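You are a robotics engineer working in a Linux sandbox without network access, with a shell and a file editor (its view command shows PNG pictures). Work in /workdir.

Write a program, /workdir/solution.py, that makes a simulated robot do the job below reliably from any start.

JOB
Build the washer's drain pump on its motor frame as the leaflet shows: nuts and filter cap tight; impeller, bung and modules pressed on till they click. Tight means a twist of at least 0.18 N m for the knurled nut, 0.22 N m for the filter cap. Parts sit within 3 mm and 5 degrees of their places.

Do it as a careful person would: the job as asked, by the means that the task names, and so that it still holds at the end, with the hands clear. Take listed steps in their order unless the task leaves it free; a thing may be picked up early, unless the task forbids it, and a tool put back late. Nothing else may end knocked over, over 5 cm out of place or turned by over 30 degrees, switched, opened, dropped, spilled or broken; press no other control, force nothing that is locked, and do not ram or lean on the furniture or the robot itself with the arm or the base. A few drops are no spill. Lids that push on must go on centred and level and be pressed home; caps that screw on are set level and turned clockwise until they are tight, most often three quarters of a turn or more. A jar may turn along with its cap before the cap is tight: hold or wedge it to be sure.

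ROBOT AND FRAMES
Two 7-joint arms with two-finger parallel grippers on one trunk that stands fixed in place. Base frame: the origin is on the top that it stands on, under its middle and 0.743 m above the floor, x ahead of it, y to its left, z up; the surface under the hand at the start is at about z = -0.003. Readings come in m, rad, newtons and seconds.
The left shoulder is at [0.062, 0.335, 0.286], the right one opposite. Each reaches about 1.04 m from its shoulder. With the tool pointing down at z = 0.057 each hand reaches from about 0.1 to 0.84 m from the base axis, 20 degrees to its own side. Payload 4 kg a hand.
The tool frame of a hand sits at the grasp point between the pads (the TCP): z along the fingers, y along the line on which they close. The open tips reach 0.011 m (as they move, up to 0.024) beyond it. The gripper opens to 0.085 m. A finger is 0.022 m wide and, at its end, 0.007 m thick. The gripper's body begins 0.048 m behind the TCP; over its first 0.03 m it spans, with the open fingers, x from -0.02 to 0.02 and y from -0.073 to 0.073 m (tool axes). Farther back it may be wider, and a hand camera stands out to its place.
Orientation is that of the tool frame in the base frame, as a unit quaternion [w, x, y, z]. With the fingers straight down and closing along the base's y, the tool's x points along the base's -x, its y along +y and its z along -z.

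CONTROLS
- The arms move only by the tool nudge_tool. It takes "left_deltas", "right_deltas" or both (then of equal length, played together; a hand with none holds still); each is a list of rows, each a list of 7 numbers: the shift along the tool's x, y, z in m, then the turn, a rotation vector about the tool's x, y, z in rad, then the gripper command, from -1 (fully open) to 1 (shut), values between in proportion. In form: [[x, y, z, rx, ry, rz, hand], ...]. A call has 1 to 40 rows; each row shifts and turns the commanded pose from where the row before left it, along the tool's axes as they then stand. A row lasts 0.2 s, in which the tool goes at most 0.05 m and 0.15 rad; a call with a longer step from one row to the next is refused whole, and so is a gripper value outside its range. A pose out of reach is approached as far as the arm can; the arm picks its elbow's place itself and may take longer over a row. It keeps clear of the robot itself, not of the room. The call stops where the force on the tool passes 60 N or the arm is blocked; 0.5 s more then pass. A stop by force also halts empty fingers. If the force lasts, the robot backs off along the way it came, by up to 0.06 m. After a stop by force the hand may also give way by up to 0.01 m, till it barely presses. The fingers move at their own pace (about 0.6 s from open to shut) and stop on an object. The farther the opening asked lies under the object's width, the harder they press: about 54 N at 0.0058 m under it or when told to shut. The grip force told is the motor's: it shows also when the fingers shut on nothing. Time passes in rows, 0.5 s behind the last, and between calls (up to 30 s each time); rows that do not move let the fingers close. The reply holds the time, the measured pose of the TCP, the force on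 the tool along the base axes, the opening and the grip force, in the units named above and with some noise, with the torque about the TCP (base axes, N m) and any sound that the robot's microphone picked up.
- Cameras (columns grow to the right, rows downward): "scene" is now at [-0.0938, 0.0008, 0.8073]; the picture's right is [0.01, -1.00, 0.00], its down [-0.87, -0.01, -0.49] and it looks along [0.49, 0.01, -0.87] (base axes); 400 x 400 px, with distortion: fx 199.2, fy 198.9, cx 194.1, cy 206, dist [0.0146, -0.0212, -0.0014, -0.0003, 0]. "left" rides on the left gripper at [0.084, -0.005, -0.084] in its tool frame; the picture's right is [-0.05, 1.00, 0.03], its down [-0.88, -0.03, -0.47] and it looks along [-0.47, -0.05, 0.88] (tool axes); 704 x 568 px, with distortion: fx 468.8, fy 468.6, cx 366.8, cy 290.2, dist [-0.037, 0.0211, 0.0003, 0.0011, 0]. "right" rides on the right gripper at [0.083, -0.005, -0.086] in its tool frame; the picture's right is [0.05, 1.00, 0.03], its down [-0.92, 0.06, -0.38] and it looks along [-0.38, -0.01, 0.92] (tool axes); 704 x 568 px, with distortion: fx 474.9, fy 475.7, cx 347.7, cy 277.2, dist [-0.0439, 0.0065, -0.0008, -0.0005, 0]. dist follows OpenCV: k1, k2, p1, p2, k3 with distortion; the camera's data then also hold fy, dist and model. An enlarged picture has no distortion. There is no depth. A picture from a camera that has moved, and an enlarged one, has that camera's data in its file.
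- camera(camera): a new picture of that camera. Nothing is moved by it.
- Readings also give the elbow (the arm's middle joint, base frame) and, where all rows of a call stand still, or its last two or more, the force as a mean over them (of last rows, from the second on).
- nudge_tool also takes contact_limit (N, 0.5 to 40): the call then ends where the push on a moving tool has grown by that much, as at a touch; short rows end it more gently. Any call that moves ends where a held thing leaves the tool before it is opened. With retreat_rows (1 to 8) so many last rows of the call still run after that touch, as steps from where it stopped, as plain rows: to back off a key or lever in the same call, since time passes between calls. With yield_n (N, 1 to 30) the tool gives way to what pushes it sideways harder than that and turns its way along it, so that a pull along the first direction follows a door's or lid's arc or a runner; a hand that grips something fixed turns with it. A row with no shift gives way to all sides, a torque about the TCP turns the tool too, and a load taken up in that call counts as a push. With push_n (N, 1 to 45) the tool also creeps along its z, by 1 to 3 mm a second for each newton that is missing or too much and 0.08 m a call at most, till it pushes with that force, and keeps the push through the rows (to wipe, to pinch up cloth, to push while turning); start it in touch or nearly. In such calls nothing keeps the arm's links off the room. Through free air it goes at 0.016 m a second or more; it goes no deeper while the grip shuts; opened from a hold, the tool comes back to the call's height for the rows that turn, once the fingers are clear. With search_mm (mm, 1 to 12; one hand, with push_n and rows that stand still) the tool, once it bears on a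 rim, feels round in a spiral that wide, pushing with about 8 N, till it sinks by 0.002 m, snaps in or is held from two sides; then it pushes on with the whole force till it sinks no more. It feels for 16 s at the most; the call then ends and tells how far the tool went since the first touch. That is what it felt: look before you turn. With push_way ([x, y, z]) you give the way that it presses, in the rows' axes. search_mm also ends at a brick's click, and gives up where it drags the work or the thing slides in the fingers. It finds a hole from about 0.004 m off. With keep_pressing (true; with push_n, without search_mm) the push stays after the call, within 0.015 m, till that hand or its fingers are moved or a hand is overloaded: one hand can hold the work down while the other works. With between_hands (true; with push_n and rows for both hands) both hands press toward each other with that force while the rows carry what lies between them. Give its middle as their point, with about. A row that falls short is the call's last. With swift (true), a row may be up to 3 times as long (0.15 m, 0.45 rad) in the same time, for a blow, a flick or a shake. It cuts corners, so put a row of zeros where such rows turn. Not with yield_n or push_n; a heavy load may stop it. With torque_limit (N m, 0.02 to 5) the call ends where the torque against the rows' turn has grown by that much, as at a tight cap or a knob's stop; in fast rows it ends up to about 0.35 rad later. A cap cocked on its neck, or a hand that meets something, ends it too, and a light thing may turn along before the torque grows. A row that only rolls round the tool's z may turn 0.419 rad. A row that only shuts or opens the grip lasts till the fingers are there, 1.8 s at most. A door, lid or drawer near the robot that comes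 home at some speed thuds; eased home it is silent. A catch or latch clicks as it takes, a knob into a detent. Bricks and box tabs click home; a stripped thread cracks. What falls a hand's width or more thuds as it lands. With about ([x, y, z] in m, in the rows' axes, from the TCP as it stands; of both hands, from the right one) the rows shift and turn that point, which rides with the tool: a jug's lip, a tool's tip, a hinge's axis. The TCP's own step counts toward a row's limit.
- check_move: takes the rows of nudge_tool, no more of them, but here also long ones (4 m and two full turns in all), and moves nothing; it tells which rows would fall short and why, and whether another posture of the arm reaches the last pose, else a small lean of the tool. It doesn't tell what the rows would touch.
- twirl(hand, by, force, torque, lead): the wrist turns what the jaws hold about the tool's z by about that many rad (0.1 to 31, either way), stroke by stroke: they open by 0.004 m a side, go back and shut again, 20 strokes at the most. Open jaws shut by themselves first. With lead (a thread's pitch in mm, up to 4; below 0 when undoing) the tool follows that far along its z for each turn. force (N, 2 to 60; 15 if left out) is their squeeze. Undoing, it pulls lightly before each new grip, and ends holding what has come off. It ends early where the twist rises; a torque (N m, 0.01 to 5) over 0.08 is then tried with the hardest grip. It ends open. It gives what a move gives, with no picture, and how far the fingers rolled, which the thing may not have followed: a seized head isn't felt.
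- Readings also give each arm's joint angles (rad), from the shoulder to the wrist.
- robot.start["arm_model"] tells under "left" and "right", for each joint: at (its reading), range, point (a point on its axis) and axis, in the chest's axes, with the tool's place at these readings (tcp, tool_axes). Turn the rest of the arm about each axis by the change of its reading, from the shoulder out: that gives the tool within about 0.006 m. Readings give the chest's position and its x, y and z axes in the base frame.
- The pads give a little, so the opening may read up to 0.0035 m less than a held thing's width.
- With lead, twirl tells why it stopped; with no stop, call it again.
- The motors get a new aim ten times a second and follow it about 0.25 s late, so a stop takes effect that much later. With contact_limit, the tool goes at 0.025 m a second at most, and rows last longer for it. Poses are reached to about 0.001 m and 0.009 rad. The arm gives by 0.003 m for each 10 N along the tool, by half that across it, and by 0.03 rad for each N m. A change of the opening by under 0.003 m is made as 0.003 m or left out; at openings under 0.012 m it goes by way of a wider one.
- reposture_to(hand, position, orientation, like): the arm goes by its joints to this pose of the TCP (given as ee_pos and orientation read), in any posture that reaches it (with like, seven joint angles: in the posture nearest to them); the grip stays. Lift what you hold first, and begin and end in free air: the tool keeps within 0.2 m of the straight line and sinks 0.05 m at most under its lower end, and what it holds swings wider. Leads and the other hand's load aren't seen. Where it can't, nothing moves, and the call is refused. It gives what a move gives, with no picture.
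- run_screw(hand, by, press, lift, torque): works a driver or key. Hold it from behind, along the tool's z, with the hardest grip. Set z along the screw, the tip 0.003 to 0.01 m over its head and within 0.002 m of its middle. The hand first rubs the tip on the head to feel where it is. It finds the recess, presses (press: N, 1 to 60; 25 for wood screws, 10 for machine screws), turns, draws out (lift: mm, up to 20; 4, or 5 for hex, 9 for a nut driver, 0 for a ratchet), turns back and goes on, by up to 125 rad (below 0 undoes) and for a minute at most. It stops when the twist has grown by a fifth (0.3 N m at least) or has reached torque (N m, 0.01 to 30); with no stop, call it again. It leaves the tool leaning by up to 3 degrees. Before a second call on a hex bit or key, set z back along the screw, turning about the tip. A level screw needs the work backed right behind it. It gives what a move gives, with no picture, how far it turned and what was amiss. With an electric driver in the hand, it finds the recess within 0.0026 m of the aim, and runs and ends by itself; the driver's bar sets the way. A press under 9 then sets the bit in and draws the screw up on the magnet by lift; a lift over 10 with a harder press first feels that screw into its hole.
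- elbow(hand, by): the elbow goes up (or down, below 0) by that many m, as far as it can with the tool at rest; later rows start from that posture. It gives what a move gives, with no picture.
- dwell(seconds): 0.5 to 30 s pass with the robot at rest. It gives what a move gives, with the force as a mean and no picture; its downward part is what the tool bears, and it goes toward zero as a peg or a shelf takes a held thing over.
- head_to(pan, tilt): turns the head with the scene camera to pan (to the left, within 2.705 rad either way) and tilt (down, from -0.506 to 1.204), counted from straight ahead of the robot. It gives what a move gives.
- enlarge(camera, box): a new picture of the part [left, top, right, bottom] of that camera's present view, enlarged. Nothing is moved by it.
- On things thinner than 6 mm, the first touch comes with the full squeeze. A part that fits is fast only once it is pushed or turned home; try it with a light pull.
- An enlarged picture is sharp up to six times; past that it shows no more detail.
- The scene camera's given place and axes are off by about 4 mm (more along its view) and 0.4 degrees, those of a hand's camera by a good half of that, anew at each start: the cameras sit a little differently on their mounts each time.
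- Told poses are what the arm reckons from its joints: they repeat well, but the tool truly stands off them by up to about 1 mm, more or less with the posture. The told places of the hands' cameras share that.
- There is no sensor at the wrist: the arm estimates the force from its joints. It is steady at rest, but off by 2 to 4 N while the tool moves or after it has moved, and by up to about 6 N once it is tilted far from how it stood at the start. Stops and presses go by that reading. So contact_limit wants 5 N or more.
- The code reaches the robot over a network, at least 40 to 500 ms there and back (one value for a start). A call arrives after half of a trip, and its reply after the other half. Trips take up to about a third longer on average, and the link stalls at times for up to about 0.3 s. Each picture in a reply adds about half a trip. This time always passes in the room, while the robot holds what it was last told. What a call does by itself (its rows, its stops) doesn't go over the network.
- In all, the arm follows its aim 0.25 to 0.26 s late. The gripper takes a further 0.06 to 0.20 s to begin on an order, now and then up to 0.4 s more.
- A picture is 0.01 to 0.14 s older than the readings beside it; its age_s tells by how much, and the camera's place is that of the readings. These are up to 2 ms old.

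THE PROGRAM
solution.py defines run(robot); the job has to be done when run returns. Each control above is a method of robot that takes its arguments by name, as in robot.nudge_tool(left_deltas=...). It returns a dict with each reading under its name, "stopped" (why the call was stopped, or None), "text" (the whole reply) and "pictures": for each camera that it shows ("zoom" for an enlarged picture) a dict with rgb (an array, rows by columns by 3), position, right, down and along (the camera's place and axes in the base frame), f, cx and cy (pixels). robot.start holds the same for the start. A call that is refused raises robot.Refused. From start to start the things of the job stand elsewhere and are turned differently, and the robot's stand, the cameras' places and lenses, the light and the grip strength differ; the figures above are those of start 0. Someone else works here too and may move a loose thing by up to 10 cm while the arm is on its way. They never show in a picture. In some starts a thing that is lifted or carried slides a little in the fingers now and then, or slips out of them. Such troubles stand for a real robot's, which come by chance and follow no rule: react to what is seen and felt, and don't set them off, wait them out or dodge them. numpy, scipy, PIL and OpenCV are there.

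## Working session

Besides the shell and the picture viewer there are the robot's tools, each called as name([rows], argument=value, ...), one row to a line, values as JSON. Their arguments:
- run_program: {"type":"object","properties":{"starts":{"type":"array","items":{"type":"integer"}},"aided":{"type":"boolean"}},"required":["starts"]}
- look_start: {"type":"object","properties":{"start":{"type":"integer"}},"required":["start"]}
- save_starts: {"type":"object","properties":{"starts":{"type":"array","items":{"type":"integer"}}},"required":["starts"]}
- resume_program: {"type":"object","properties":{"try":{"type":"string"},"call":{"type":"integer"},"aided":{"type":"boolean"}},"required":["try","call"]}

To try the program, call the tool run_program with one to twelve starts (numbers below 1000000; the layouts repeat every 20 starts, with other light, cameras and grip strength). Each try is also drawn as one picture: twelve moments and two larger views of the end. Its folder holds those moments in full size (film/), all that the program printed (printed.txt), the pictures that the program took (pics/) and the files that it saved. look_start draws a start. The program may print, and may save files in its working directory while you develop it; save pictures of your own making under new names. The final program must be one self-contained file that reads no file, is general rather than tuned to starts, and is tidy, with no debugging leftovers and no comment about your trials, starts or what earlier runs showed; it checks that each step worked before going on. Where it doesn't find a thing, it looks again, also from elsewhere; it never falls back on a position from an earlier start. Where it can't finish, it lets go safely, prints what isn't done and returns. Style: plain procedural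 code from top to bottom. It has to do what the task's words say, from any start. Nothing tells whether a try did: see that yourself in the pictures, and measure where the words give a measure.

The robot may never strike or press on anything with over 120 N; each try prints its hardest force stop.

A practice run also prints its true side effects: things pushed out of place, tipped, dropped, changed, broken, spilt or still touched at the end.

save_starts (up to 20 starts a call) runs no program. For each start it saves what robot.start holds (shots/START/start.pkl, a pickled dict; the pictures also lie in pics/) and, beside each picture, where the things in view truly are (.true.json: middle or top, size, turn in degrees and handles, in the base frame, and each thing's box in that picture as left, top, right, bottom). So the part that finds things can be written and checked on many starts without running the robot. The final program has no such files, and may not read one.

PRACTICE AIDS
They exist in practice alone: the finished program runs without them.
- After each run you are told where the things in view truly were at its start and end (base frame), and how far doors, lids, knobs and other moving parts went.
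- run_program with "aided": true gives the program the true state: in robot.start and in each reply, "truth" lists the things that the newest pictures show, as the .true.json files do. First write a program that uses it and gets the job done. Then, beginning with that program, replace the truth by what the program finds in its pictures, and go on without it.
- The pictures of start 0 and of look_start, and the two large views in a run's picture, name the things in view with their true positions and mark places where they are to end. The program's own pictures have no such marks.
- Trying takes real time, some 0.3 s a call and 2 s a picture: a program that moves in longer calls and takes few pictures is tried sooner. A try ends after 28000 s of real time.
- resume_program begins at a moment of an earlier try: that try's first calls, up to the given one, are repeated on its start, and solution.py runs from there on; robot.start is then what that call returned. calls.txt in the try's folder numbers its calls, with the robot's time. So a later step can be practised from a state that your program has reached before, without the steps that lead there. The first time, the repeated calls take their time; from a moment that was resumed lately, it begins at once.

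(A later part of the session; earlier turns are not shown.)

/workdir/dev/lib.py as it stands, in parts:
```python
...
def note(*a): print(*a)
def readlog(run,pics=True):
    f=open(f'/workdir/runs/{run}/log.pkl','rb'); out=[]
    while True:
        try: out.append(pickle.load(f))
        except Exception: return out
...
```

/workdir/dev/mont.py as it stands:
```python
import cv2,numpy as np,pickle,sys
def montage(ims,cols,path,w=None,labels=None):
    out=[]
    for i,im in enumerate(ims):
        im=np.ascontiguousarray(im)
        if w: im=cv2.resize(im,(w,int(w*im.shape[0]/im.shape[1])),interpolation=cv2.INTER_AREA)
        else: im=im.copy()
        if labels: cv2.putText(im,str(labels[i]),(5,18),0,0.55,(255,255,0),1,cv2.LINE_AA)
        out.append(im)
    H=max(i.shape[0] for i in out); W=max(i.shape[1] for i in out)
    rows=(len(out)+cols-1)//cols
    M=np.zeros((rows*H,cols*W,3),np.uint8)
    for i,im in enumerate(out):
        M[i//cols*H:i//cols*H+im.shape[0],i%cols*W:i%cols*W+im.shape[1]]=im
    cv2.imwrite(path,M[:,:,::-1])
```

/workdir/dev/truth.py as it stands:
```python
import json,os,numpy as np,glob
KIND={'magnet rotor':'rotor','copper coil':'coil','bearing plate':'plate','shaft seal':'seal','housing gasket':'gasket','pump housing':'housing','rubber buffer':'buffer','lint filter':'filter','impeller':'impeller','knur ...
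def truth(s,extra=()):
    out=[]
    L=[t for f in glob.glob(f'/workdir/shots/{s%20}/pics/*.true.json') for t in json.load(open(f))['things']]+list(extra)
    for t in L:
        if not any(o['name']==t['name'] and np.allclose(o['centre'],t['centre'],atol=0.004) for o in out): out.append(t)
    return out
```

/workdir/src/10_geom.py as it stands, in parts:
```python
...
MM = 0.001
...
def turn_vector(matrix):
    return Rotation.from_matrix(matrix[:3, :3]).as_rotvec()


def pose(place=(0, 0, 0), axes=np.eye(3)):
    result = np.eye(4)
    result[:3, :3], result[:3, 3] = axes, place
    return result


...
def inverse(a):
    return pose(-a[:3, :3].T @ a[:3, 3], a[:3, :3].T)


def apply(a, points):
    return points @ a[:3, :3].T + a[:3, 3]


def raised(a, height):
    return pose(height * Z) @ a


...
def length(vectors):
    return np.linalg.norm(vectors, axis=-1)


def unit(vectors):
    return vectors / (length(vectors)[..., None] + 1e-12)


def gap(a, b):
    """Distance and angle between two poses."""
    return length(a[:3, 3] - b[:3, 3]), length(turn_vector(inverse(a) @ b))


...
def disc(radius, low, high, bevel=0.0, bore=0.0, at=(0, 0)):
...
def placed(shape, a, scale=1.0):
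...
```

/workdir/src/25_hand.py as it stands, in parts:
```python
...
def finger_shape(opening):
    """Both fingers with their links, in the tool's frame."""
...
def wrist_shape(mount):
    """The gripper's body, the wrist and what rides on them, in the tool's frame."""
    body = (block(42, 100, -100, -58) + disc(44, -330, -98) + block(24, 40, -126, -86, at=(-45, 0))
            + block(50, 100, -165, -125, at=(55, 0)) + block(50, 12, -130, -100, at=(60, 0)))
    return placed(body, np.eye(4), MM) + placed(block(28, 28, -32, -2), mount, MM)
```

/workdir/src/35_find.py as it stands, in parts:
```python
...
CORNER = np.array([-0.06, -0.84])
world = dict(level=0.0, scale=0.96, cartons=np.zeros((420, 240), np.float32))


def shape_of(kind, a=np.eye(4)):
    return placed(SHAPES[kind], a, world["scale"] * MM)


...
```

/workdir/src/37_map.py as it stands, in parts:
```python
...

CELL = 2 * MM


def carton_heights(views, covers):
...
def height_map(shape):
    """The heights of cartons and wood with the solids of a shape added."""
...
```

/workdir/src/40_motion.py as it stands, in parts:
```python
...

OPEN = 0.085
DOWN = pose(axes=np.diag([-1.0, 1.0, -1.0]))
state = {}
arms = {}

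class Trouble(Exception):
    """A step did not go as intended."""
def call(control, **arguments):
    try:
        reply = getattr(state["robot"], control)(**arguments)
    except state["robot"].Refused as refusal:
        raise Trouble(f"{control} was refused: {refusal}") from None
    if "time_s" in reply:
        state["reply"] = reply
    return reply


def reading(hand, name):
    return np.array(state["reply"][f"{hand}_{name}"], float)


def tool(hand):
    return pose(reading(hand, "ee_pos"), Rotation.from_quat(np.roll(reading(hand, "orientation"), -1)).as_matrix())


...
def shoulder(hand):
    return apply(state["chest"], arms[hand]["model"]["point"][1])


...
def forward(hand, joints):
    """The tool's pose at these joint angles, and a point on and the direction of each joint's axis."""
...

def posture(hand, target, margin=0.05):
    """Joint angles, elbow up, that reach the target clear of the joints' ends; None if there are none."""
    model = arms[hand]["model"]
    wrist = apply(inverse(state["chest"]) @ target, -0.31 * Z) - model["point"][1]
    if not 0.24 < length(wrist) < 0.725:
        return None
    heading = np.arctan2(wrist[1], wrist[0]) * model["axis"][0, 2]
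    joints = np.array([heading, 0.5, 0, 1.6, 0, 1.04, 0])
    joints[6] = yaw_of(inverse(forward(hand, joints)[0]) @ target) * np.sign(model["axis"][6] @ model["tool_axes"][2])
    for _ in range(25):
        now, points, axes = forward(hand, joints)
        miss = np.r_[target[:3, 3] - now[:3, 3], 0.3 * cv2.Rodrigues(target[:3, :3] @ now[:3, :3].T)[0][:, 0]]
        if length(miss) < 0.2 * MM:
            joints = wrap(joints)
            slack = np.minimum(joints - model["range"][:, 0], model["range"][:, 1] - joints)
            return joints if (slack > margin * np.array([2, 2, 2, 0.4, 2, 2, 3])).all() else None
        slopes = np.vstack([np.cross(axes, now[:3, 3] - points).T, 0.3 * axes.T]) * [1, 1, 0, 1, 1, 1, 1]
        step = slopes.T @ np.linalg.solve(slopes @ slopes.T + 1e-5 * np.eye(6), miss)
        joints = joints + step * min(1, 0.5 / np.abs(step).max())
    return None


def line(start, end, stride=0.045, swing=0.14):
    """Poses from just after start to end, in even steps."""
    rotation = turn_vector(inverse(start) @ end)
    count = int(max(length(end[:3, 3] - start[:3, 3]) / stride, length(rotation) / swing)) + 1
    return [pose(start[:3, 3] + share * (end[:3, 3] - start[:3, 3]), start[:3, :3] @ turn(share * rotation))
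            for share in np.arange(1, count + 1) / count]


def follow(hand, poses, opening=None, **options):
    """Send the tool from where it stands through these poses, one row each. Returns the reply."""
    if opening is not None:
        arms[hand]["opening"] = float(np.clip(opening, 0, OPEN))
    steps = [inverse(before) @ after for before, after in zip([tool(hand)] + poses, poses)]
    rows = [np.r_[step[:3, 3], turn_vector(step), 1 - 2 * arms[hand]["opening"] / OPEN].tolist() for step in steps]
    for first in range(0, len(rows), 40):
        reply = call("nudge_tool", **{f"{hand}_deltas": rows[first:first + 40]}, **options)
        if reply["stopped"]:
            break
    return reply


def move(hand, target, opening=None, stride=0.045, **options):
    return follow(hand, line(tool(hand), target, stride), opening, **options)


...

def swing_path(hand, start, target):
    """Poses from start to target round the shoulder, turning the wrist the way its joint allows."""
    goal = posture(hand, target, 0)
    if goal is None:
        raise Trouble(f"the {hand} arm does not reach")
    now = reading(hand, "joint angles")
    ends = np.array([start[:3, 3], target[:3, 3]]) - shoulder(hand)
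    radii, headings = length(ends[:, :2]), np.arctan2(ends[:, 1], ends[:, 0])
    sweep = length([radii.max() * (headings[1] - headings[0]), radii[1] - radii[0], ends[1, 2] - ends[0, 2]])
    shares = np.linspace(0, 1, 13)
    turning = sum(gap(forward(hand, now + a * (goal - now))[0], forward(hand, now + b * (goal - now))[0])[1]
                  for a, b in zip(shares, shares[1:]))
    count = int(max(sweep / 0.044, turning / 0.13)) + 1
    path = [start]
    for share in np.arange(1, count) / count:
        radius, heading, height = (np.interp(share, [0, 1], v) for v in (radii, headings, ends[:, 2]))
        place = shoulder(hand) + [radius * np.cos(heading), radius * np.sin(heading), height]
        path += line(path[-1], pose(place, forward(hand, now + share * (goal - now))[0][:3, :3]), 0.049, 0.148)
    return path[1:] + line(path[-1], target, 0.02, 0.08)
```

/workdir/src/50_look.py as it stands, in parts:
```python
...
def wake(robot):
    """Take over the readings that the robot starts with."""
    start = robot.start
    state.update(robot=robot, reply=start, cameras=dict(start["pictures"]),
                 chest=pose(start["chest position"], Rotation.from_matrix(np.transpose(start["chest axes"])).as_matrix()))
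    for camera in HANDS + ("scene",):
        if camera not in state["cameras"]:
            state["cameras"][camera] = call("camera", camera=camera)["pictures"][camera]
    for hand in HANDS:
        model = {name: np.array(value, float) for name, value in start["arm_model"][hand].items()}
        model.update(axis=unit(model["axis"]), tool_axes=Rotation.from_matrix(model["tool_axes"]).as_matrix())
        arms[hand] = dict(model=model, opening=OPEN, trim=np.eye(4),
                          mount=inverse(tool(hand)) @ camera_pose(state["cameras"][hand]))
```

View /workdir/tmp/a.png

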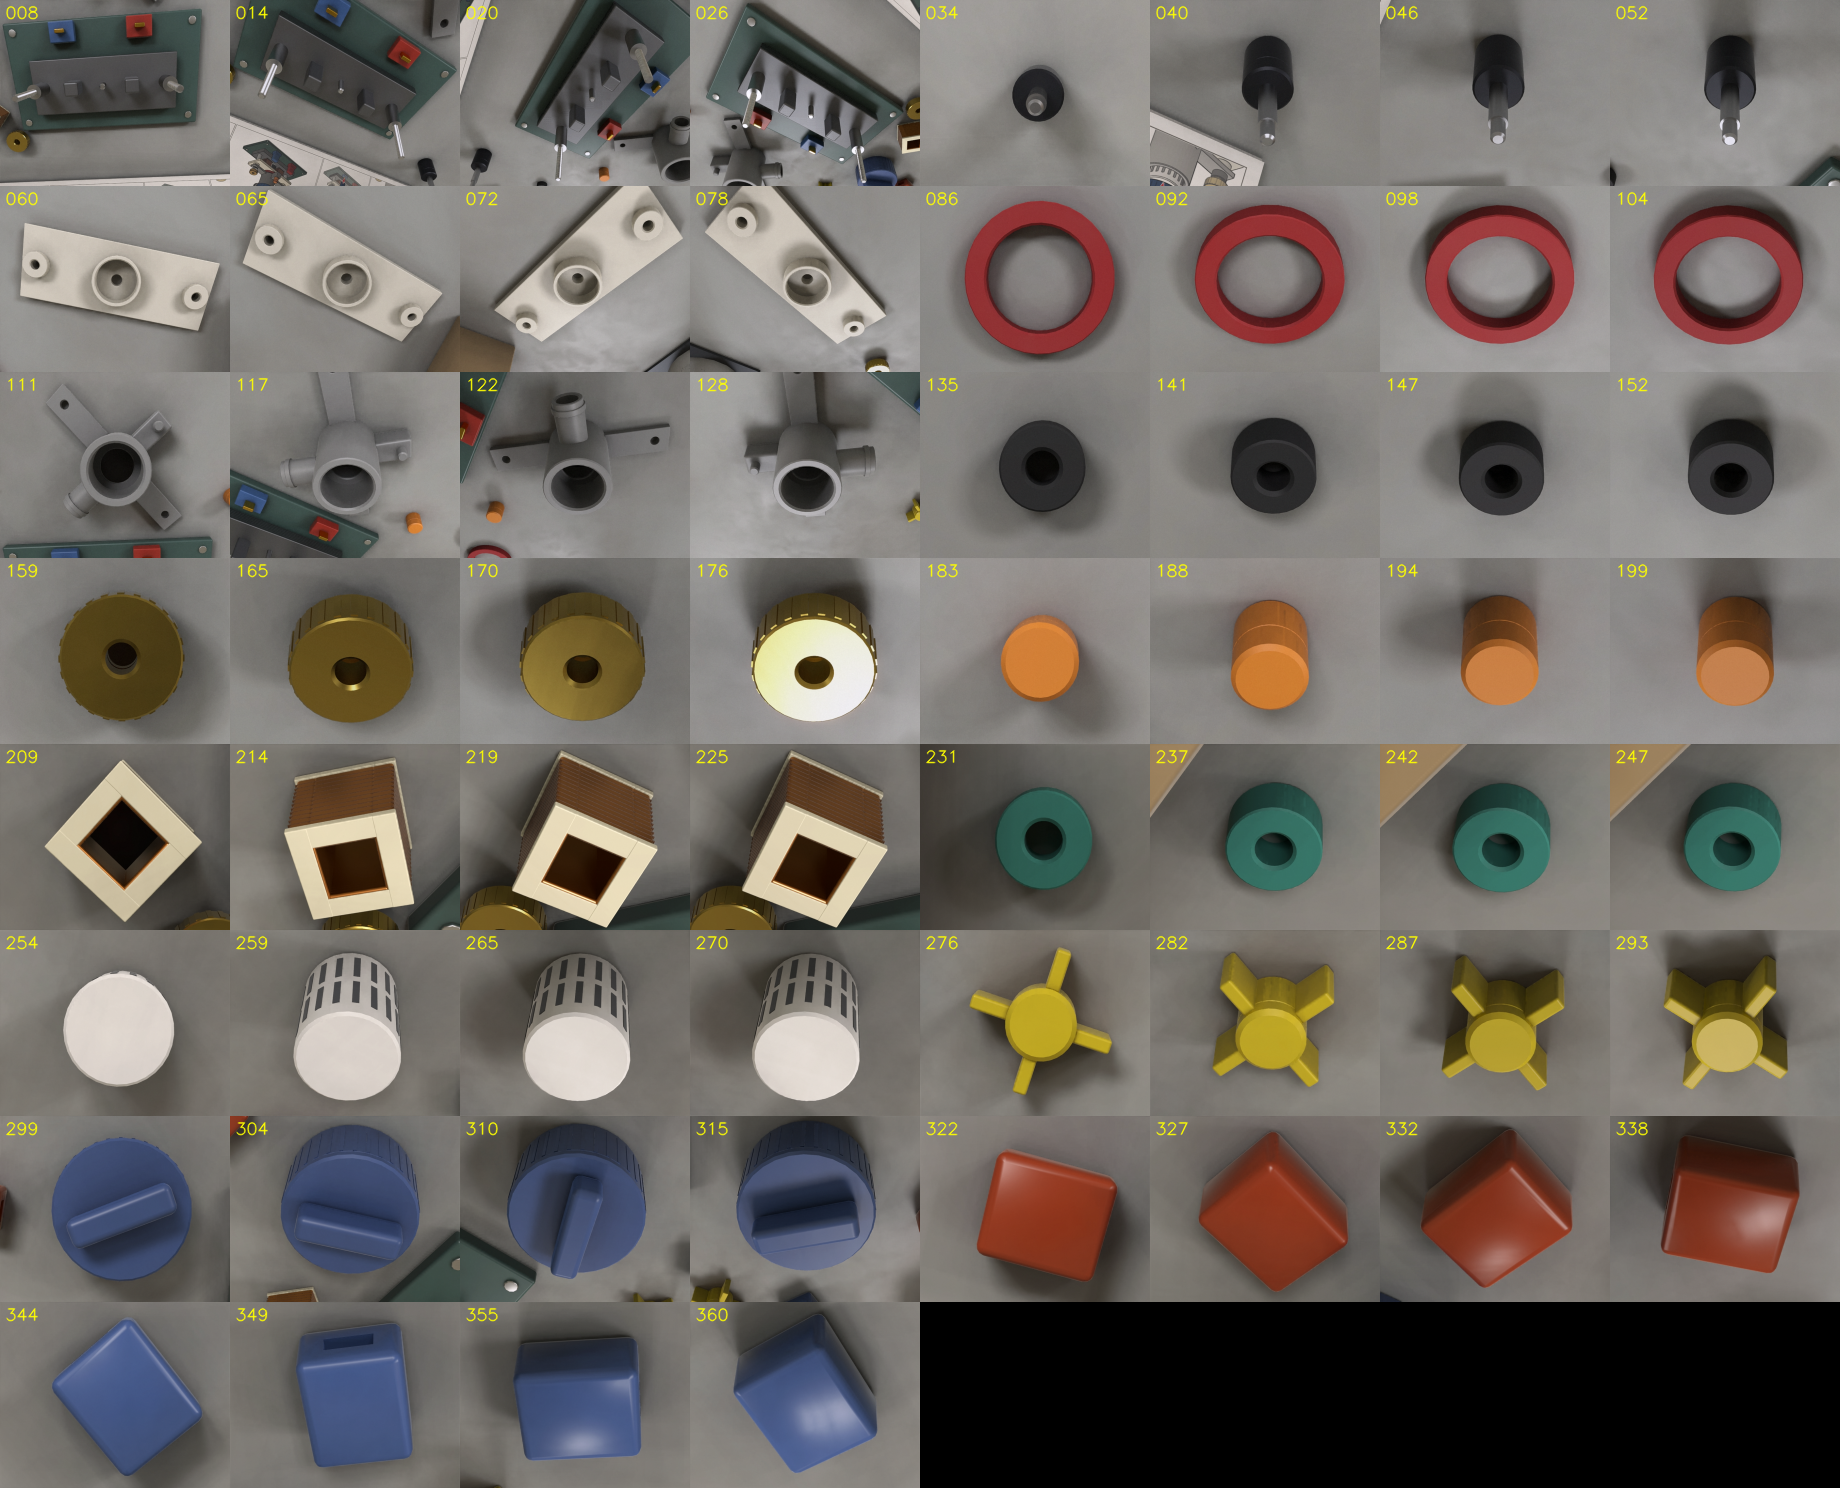

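View /workdir/tmp/b.png

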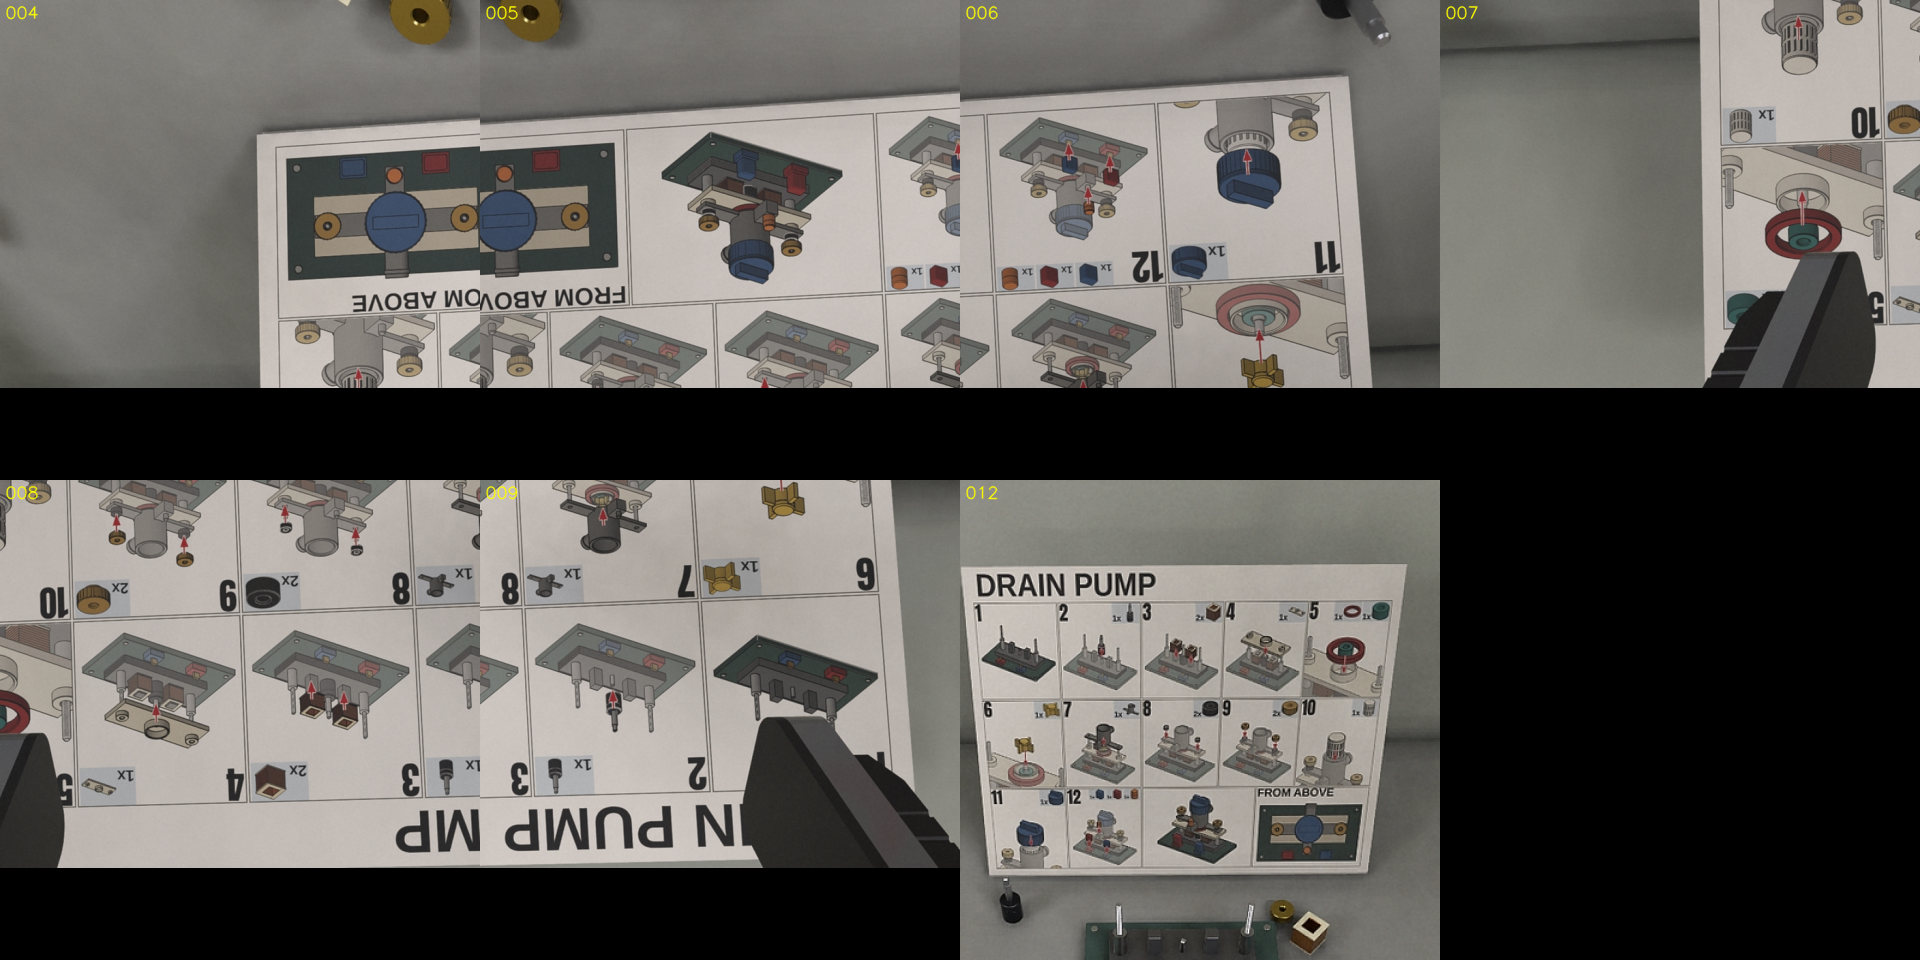

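```bash
cd /workdir && python - <<'E'
import re
s=open('src/40_motion.py').read()
s=s.replace('''def posture(hand, target, margin=0.05):''','''def posture(hand, target, margin=0.1):''')
s=s.replace('''    if not 0.24 < length(wrist) < 0.725:''','''    if not 0.24 < length(wrist) < STRETCH - 0.1 * margin:''')
s=s.replace('np.array([2, 2, 2, 0.4, 2, 2, 3])','np.array([1, 1, 1, 0.3, 1, 1, 3])')
s=s.replace('OPEN = 0.085\n','OPEN = 0.085\nSTRETCH = 0.716\nWRIST = -0.31 * Z\n').replace('target, -0.31 * Z)','target, WRIST)')
s=s.replace('''def follow(hand, poses''','''def rows_for(hand, poses):
    steps = [inverse(before) @ after for before, after in zip([tool(hand)] + poses, poses)]
    return [np.r_[step[:3, 3], turn_vector(step), 1 - 2 * arms[hand]["opening"] / OPEN].tolist() for step in steps]


def follow(hand, poses''')
s=s.replace('''    steps = [inverse(before) @ after for before, after in zip([tool(hand)] + poses, poses)]
    rows = [np.r_[step[:3, 3], turn_vector(step), 1 - 2 * arms[hand]["opening"] / OPEN].tolist() for step in steps]
''','''    rows = rows_for(hand, poses)
''')
s=s[:s.index('def swing_path')]+'''def swing_path(hand, target, goal):
    """Poses from the tool to the target round the shoulder, turning the wrist the way its joint allows."""
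    start, now = tool(hand), reading(hand, "joint angles")
    ends = np.array([start[:3, 3], target[:3, 3]]) - shoulder(hand)
    radii, headings = length(ends[:, :2]), np.arctan2(ends[:, 1], ends[:, 0])
    sweep = length([radii.max() * (headings[1] - headings[0]), radii[1] - radii[0], ends[1, 2] - ends[0, 2]])
    between = [forward(hand, now + share * (goal - now))[0] for share in np.linspace(0, 1, 13)]
    count = int(max(sweep / 0.04, sum(gap(a, b)[1] for a, b in zip(between, between[1:])) / 0.13)) + 1
    path = []
    for share in np.arange(1, count) / count:
        radius, heading, height = (np.interp(share, [0, 1], v) for v in (radii, headings, ends[:, 2]))
        path.append(pose(shoulder(hand) + [radius * np.cos(heading), radius * np.sin(heading), height],
                         forward(hand, now + share * (goal - now))[0][:3, :3]))
    return [start] + path + [target]


def draped(hand, path, points):
    """The path lifted into one arc on which these points of the tool clear all that is on the bench."""
    roof = np.maximum(obstacles()[-1], 0.06) + 0.018
    lifts = [max(0, depths_in(roof, apply(step, points)).max()) for step in path]
    heights = np.array([step[2, 3] for step in path]) + lifts
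    heights = np.maximum(heights, ndimage.maximum_filter1d(heights * (np.array(lifts) > 0), 3))
    heights = np.minimum(np.maximum.accumulate(heights), np.maximum.accumulate(heights[::-1])[::-1])
    arc = []
    for step, height in zip(path, heights):
        step = raised(step, height - step[2, 3])
        wrist = apply(step, WRIST) - shoulder(hand)
        excess = length(wrist[:2]) - np.sqrt(max(STRETCH ** 2 - wrist[2] ** 2, 0.04))
        arc.append(pose(-max(excess, 0) * unit(wrist * [1, 1, 0])) @ step)
    return arc


def travel(hand, target, opening=None):
    """Take the hand and its load up, across and down to the target."""
    goal = posture(hand, target, 0)
    if goal is None:
        raise Trouble(f"the {hand} arm does not reach")
    widths = [float(reading(hand, "grip_width"))] + ([] if opening is None else [opening])
    points = np.vstack([hand_points(hand, width) for width in widths] + [arms[hand]["load"]])
    arc = draped(hand, swing_path(hand, target, goal), points)
    if gap(tool(hand), arc[0])[0] > 0.008:
        move(hand, arc[0])
    path = [step for before, after in zip([tool(hand)] + arc[1:], arc[1:]) for step in line(before, after, 0.049, 0.148)]
    samples = path[::-1][::1 + len(path) // 40][::-1]
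    if "every row is in reach" in call("check_move", **{f"{hand}_deltas": rows_for(hand, samples)})["text"]:
        stopped = follow(hand, path + path[-1:], opening)["stopped"]
        if stopped:
            note("travel stopped", stopped)
    else:
        note("check_move", state["last"]["text"][:300])
    if np.greater(gap(tool(hand), arc[-1]), (0.012, 0.06)).any():
        note("reposture", hand, gap(tool(hand), arc[-1]))
        top = max(max(step[2, 3] for step in arc), world["level"] + 0.3)
        move(hand, within_reach(hand, raised(tool(hand), top - tool(hand)[2, 3])), opening)
        above = within_reach(hand, raised(target, top - target[2, 3]))
        call("reposture_to", hand=hand, position=above[:3, 3].tolist(), like=goal.tolist(),
             orientation=np.roll(Rotation.from_matrix(above[:3, :3]).as_quat(), 1).tolist())
    follow(hand, line(tool(hand), target, 0.03) + [target])
    if np.greater(gap(tool(hand), target), (0.006, 0.05)).any():
        raise Trouble(f"the {hand} hand did not get to its place")


'''
s=s.replace('''    arc = []
    for step, height in zip(path, heights):
        step = raised(step, height - step[2, 3])
        wrist = apply(step, WRIST) - shoulder(hand)
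        excess = length(wrist[:2]) - np.sqrt(max(STRETCH ** 2 - wrist[2] ** 2, 0.04))
        arc.append(pose(-max(excess, 0) * unit(wrist * [1, 1, 0])) @ step)
    return arc
''','''    return [within_reach(hand, raised(step, height - step[2, 3])) for step, height in zip(path, heights)]
''')
s=s.replace('''def draped(''','''def within_reach(hand, target):
    """The target, drawn in towards the shoulder if the arm is too short for it."""
    wrist = apply(target, WRIST) - shoulder(hand)
    excess = length(wrist[:2]) - np.sqrt(max((STRETCH - 0.006) ** 2 - wrist[2] ** 2, 0.04))
    return pose(-max(excess, 0) * unit(wrist * [1, 1, 0])) @ target


def draped(''')
s=s.replace('''    if "time_s" in reply:''','''    state["last"] = reply
    if "time_s" in reply:''')
open('src/40_motion.py','w').write(s)

s=open('src/50_look.py').read()
s=s.replace('opening=OPEN, trim=np.eye(4),','opening=OPEN, trim=np.eye(4), load=np.zeros((0, 3)),')
open('src/50_look.py','w').write(s)

s=open('src/37_map.py').read().rstrip()+'''


def things(without=None):
    """The shapes of the frame, the leaflet and every part whose place is known, but for one."""
    known = [part for part in parts if part is not without and part["pose"] is not None]
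    return sum((shape_of(part["kind"], part["pose"]) for part in known),
               shape_of("frame", world["frame"]) + world["leaflet"])


def obstacles(without=None):
    """Height maps of the robot's own stands and all things but one, widened by each of the margins."""
    stands = sum((disc(75, 0, 330, at=place[:2] / MM) for place in (shoulder("left"), shoulder("right"), -0.03 * X)), [])
    heights = height_map(things(without) + placed(stands, np.eye(4), MM))
    return np.array([cv2.dilate(heights, cv2.getStructuringElement(cv2.MORPH_ELLIPSE, (2 * cells + 1,) * 2))
                     for cells in np.int32(np.round(MARGINS / CELL))])


def depths_in(maps, points):
    """How far the points lie under the surface of each height map."""
    columns, rows = np.clip(np.int32((points[:, :2] - CORNER) / CELL + 0.5), 0, np.array(maps.shape[:-3:-1]) - 1).T
    return maps[..., rows, columns] + world["level"] - points[:, 2]


def skin(shape, spacing):
    """Points all over the surface of a shape."""
    points = []
    for body in shape:
        spans = [np.linspace(low, high, int((high - low) / spacing) + 2)
                 for low, high in zip(body["points"].min(0), body["points"].max(0))]
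        lattice = np.stack(np.meshgrid(*spans), -1).reshape(-1, 3)
        outside = (lattice @ body["planes"][:, :3].T + body["planes"][:, 3]).max(1)
        points += [lattice[(outside < 0.5 * MM) & (outside > -0.7 * spacing)],
                   body["points"][::1 + len(body["points"]) // 70]]
    return np.vstack(points)


def hand_points(hand, opening):
    return np.vstack([skin(finger_shape(opening), 7 * MM), skin(wrist_shape(arms[hand]["mount"]), 16 * MM)])


def crowding(maps, target, points):
    """How near these points of the tool come to anything at the target: 0 if well clear, from 1 on in touch."""
    wanted = np.interp(-points[:, 2], [0, 0.09], [0.009, 0.028])
    depths = depths_in(maps, apply(target, points))
    near = depths + np.minimum(MARGINS[:, None], wanted - 0.009) > 0
    return (near * np.clip(1 - MARGINS[:, None] / wanted, 0, 1) ** 2).max() + max(depths[0].max(), 0) / 0.01


'''
s=s.replace('CELL = 2 * MM\n','CELL = 2 * MM\nMARGINS = np.array([0, 2, 4, 6, 10, 16, 22]) * MM\n')
open('src/37_map.py','w').write(s)
s=open('src/35_find.py').read()
s=s.replace("cartons=np.zeros((420, 240), np.float32))\n","cartons=np.zeros((420, 240), np.float32), frame=pose(-Z), leaflet=[])\nparts = []\n")
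open('src/35_find.py','w').write(s)
E
python - <<'E'
exec(open('/workdir/dev/lib.py').read())
L=readlog('012_start0')
for n,k,r in L[:4]:
    print(n,{a:b for a,b in r.items() if a not in('pictures','arm_model')} if n!='start' else list(r))
E
```

```text
start ['stopped', 'text', 'time_s', 'left_ee_pos', 'left_orientation', 'left_wrist_force', 'left_wrist_torque', 'left_grip_width', 'left_grip_force', 'left_joint angles', 'left_elbow', 'right_ee_pos', 'right_orientation', 'right_wrist_force', 'right_wrist_torque', 'right_grip_width', 'right_grip_force', 'right_joint angles', 'right_elbow', 'chest position', 'chest axes', 'head pan, tilt', 'pictures', 'arm_model']
check_move {'stopped': None, 'text': 'every row is in reach', 'every row is in reach': ''}
nudge_tool {'stopped': None, 'text': "time_s: 3.7\nleft_ee_pos: [0.3677, 0.0797, 0.3544]\nleft_orientation: [0.0, 0.0, 1.0, -0.001]\nleft_wrist_force: [0.0, -0.1, 0.0]\nleft_wrist_torque: [0.0, 0.01, 0.0]\nleft_grip_width: 0.0853\nleft_grip_force: 0.2\nleft_joint angles: [0.457, 0.216, -0.283, 1.471, 0.059, 1.463, 2.4]\nleft_elbow: [0.1419, 0.296, 0.6969]\nright_ee_pos: [0.2592, -0.5895, 0.3499]\nright_orientation: [-0.14, 0.693, 0.693, 0.142]\nright_wrist_force: [1.3, -0.9, -2.2]\nright_wrist_torque: [0.33, 0.13, 0.02]\nright_grip_width: 0.0853\nright_grip_force: 0.1\nright_joint angles: [-1.705, 0.431, -0.942, 1.435, 0.058, 1.728, 2.334]\nright_elbow: [0.0289, -0.4991, 0.67]\nright joints allow a turn about the tool's z of: [5.76, -1.571]\nchest position: [0.0, 0.0, 0.2861]\nchest axes: [[1.0, -0.0001, 0.0], [0.0001, 1.0, 0.0], [0.0, 0.0, 1.0]]\nhead pan, tilt: [0.012, 1.063]", 'time_s': 3.7, 'left_ee_pos': [0.3677, 0.0797, 0.3544], 'left_orientation': [0.0, 0.0, 1.0, -0.001], 'left_wrist_force': [0.0, -0.1, 0.0], 'left_wrist_torque':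 [0.0, 0.01, 0.0], 'left_grip_width': 0.0853, 'left_grip_force': 0.2, 'left_joint angles': [0.457, 0.216, -0.283, 1.471, 0.059, 1.463, 2.4], 'left_elbow': [0.1419, 0.296, 0.6969], 'right_ee_pos': [0.2592, -0.5895, 0.3499], 'right_orientation': [-0.14, 0.693, 0.693, 0.142], 'right_wrist_force': [1.3, -0.9, -2.2], 'right_wrist_torque': [0.33, 0.13, 0.02], 'right_grip_width': 0.0853, 'right_grip_force': 0.1, 'right_joint angles': [-1.705, 0.431, -0.942, 1.435, 0.058, 1.728, 2.334], 'right_elbow': [0.0289, -0.4991, 0.67], "right joints allow a turn about the tool's z of": [5.76, -1.571], 'chest position': [0.0, 0.0, 0.2861], 'chest axes': [[1.0, -0.0001, 0.0], [0.0001, 1.0, 0.0], [0.0, 0.0, 1.0]], 'head pan, tilt': [0.012, 1.063]}
check_move {'stopped': None, 'text': 'every row is in reach', 'every row is in reach': ''}
```

```bash
cd /workdir && cat > tmp/m.py <<'E'
exec(open('/workdir/dev/lib.py').read())
ims=[]
for s in (20,22,24,25,26,28,29):
    D=pickle.load(open(f'runs/011_start{s}/shots.pkl','rb'))
    ims.append(D['lv'][0]['rgb'])
montage(ims,4,'tmp/a.png',400)
D=pickle.load(open(f'runs/011_start28/shots.pkl','rb'))
ims=[v['rgb'] for v in D['sweep']]
D=pickle.load(open(f'runs/011_start24/shots.pkl','rb'))
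ims+=[v['rgb'] for v in D['sweep']]
montage(ims,6,'tmp/b.png',300)
E
python tmp/m.py
```

```text
(no output)
```

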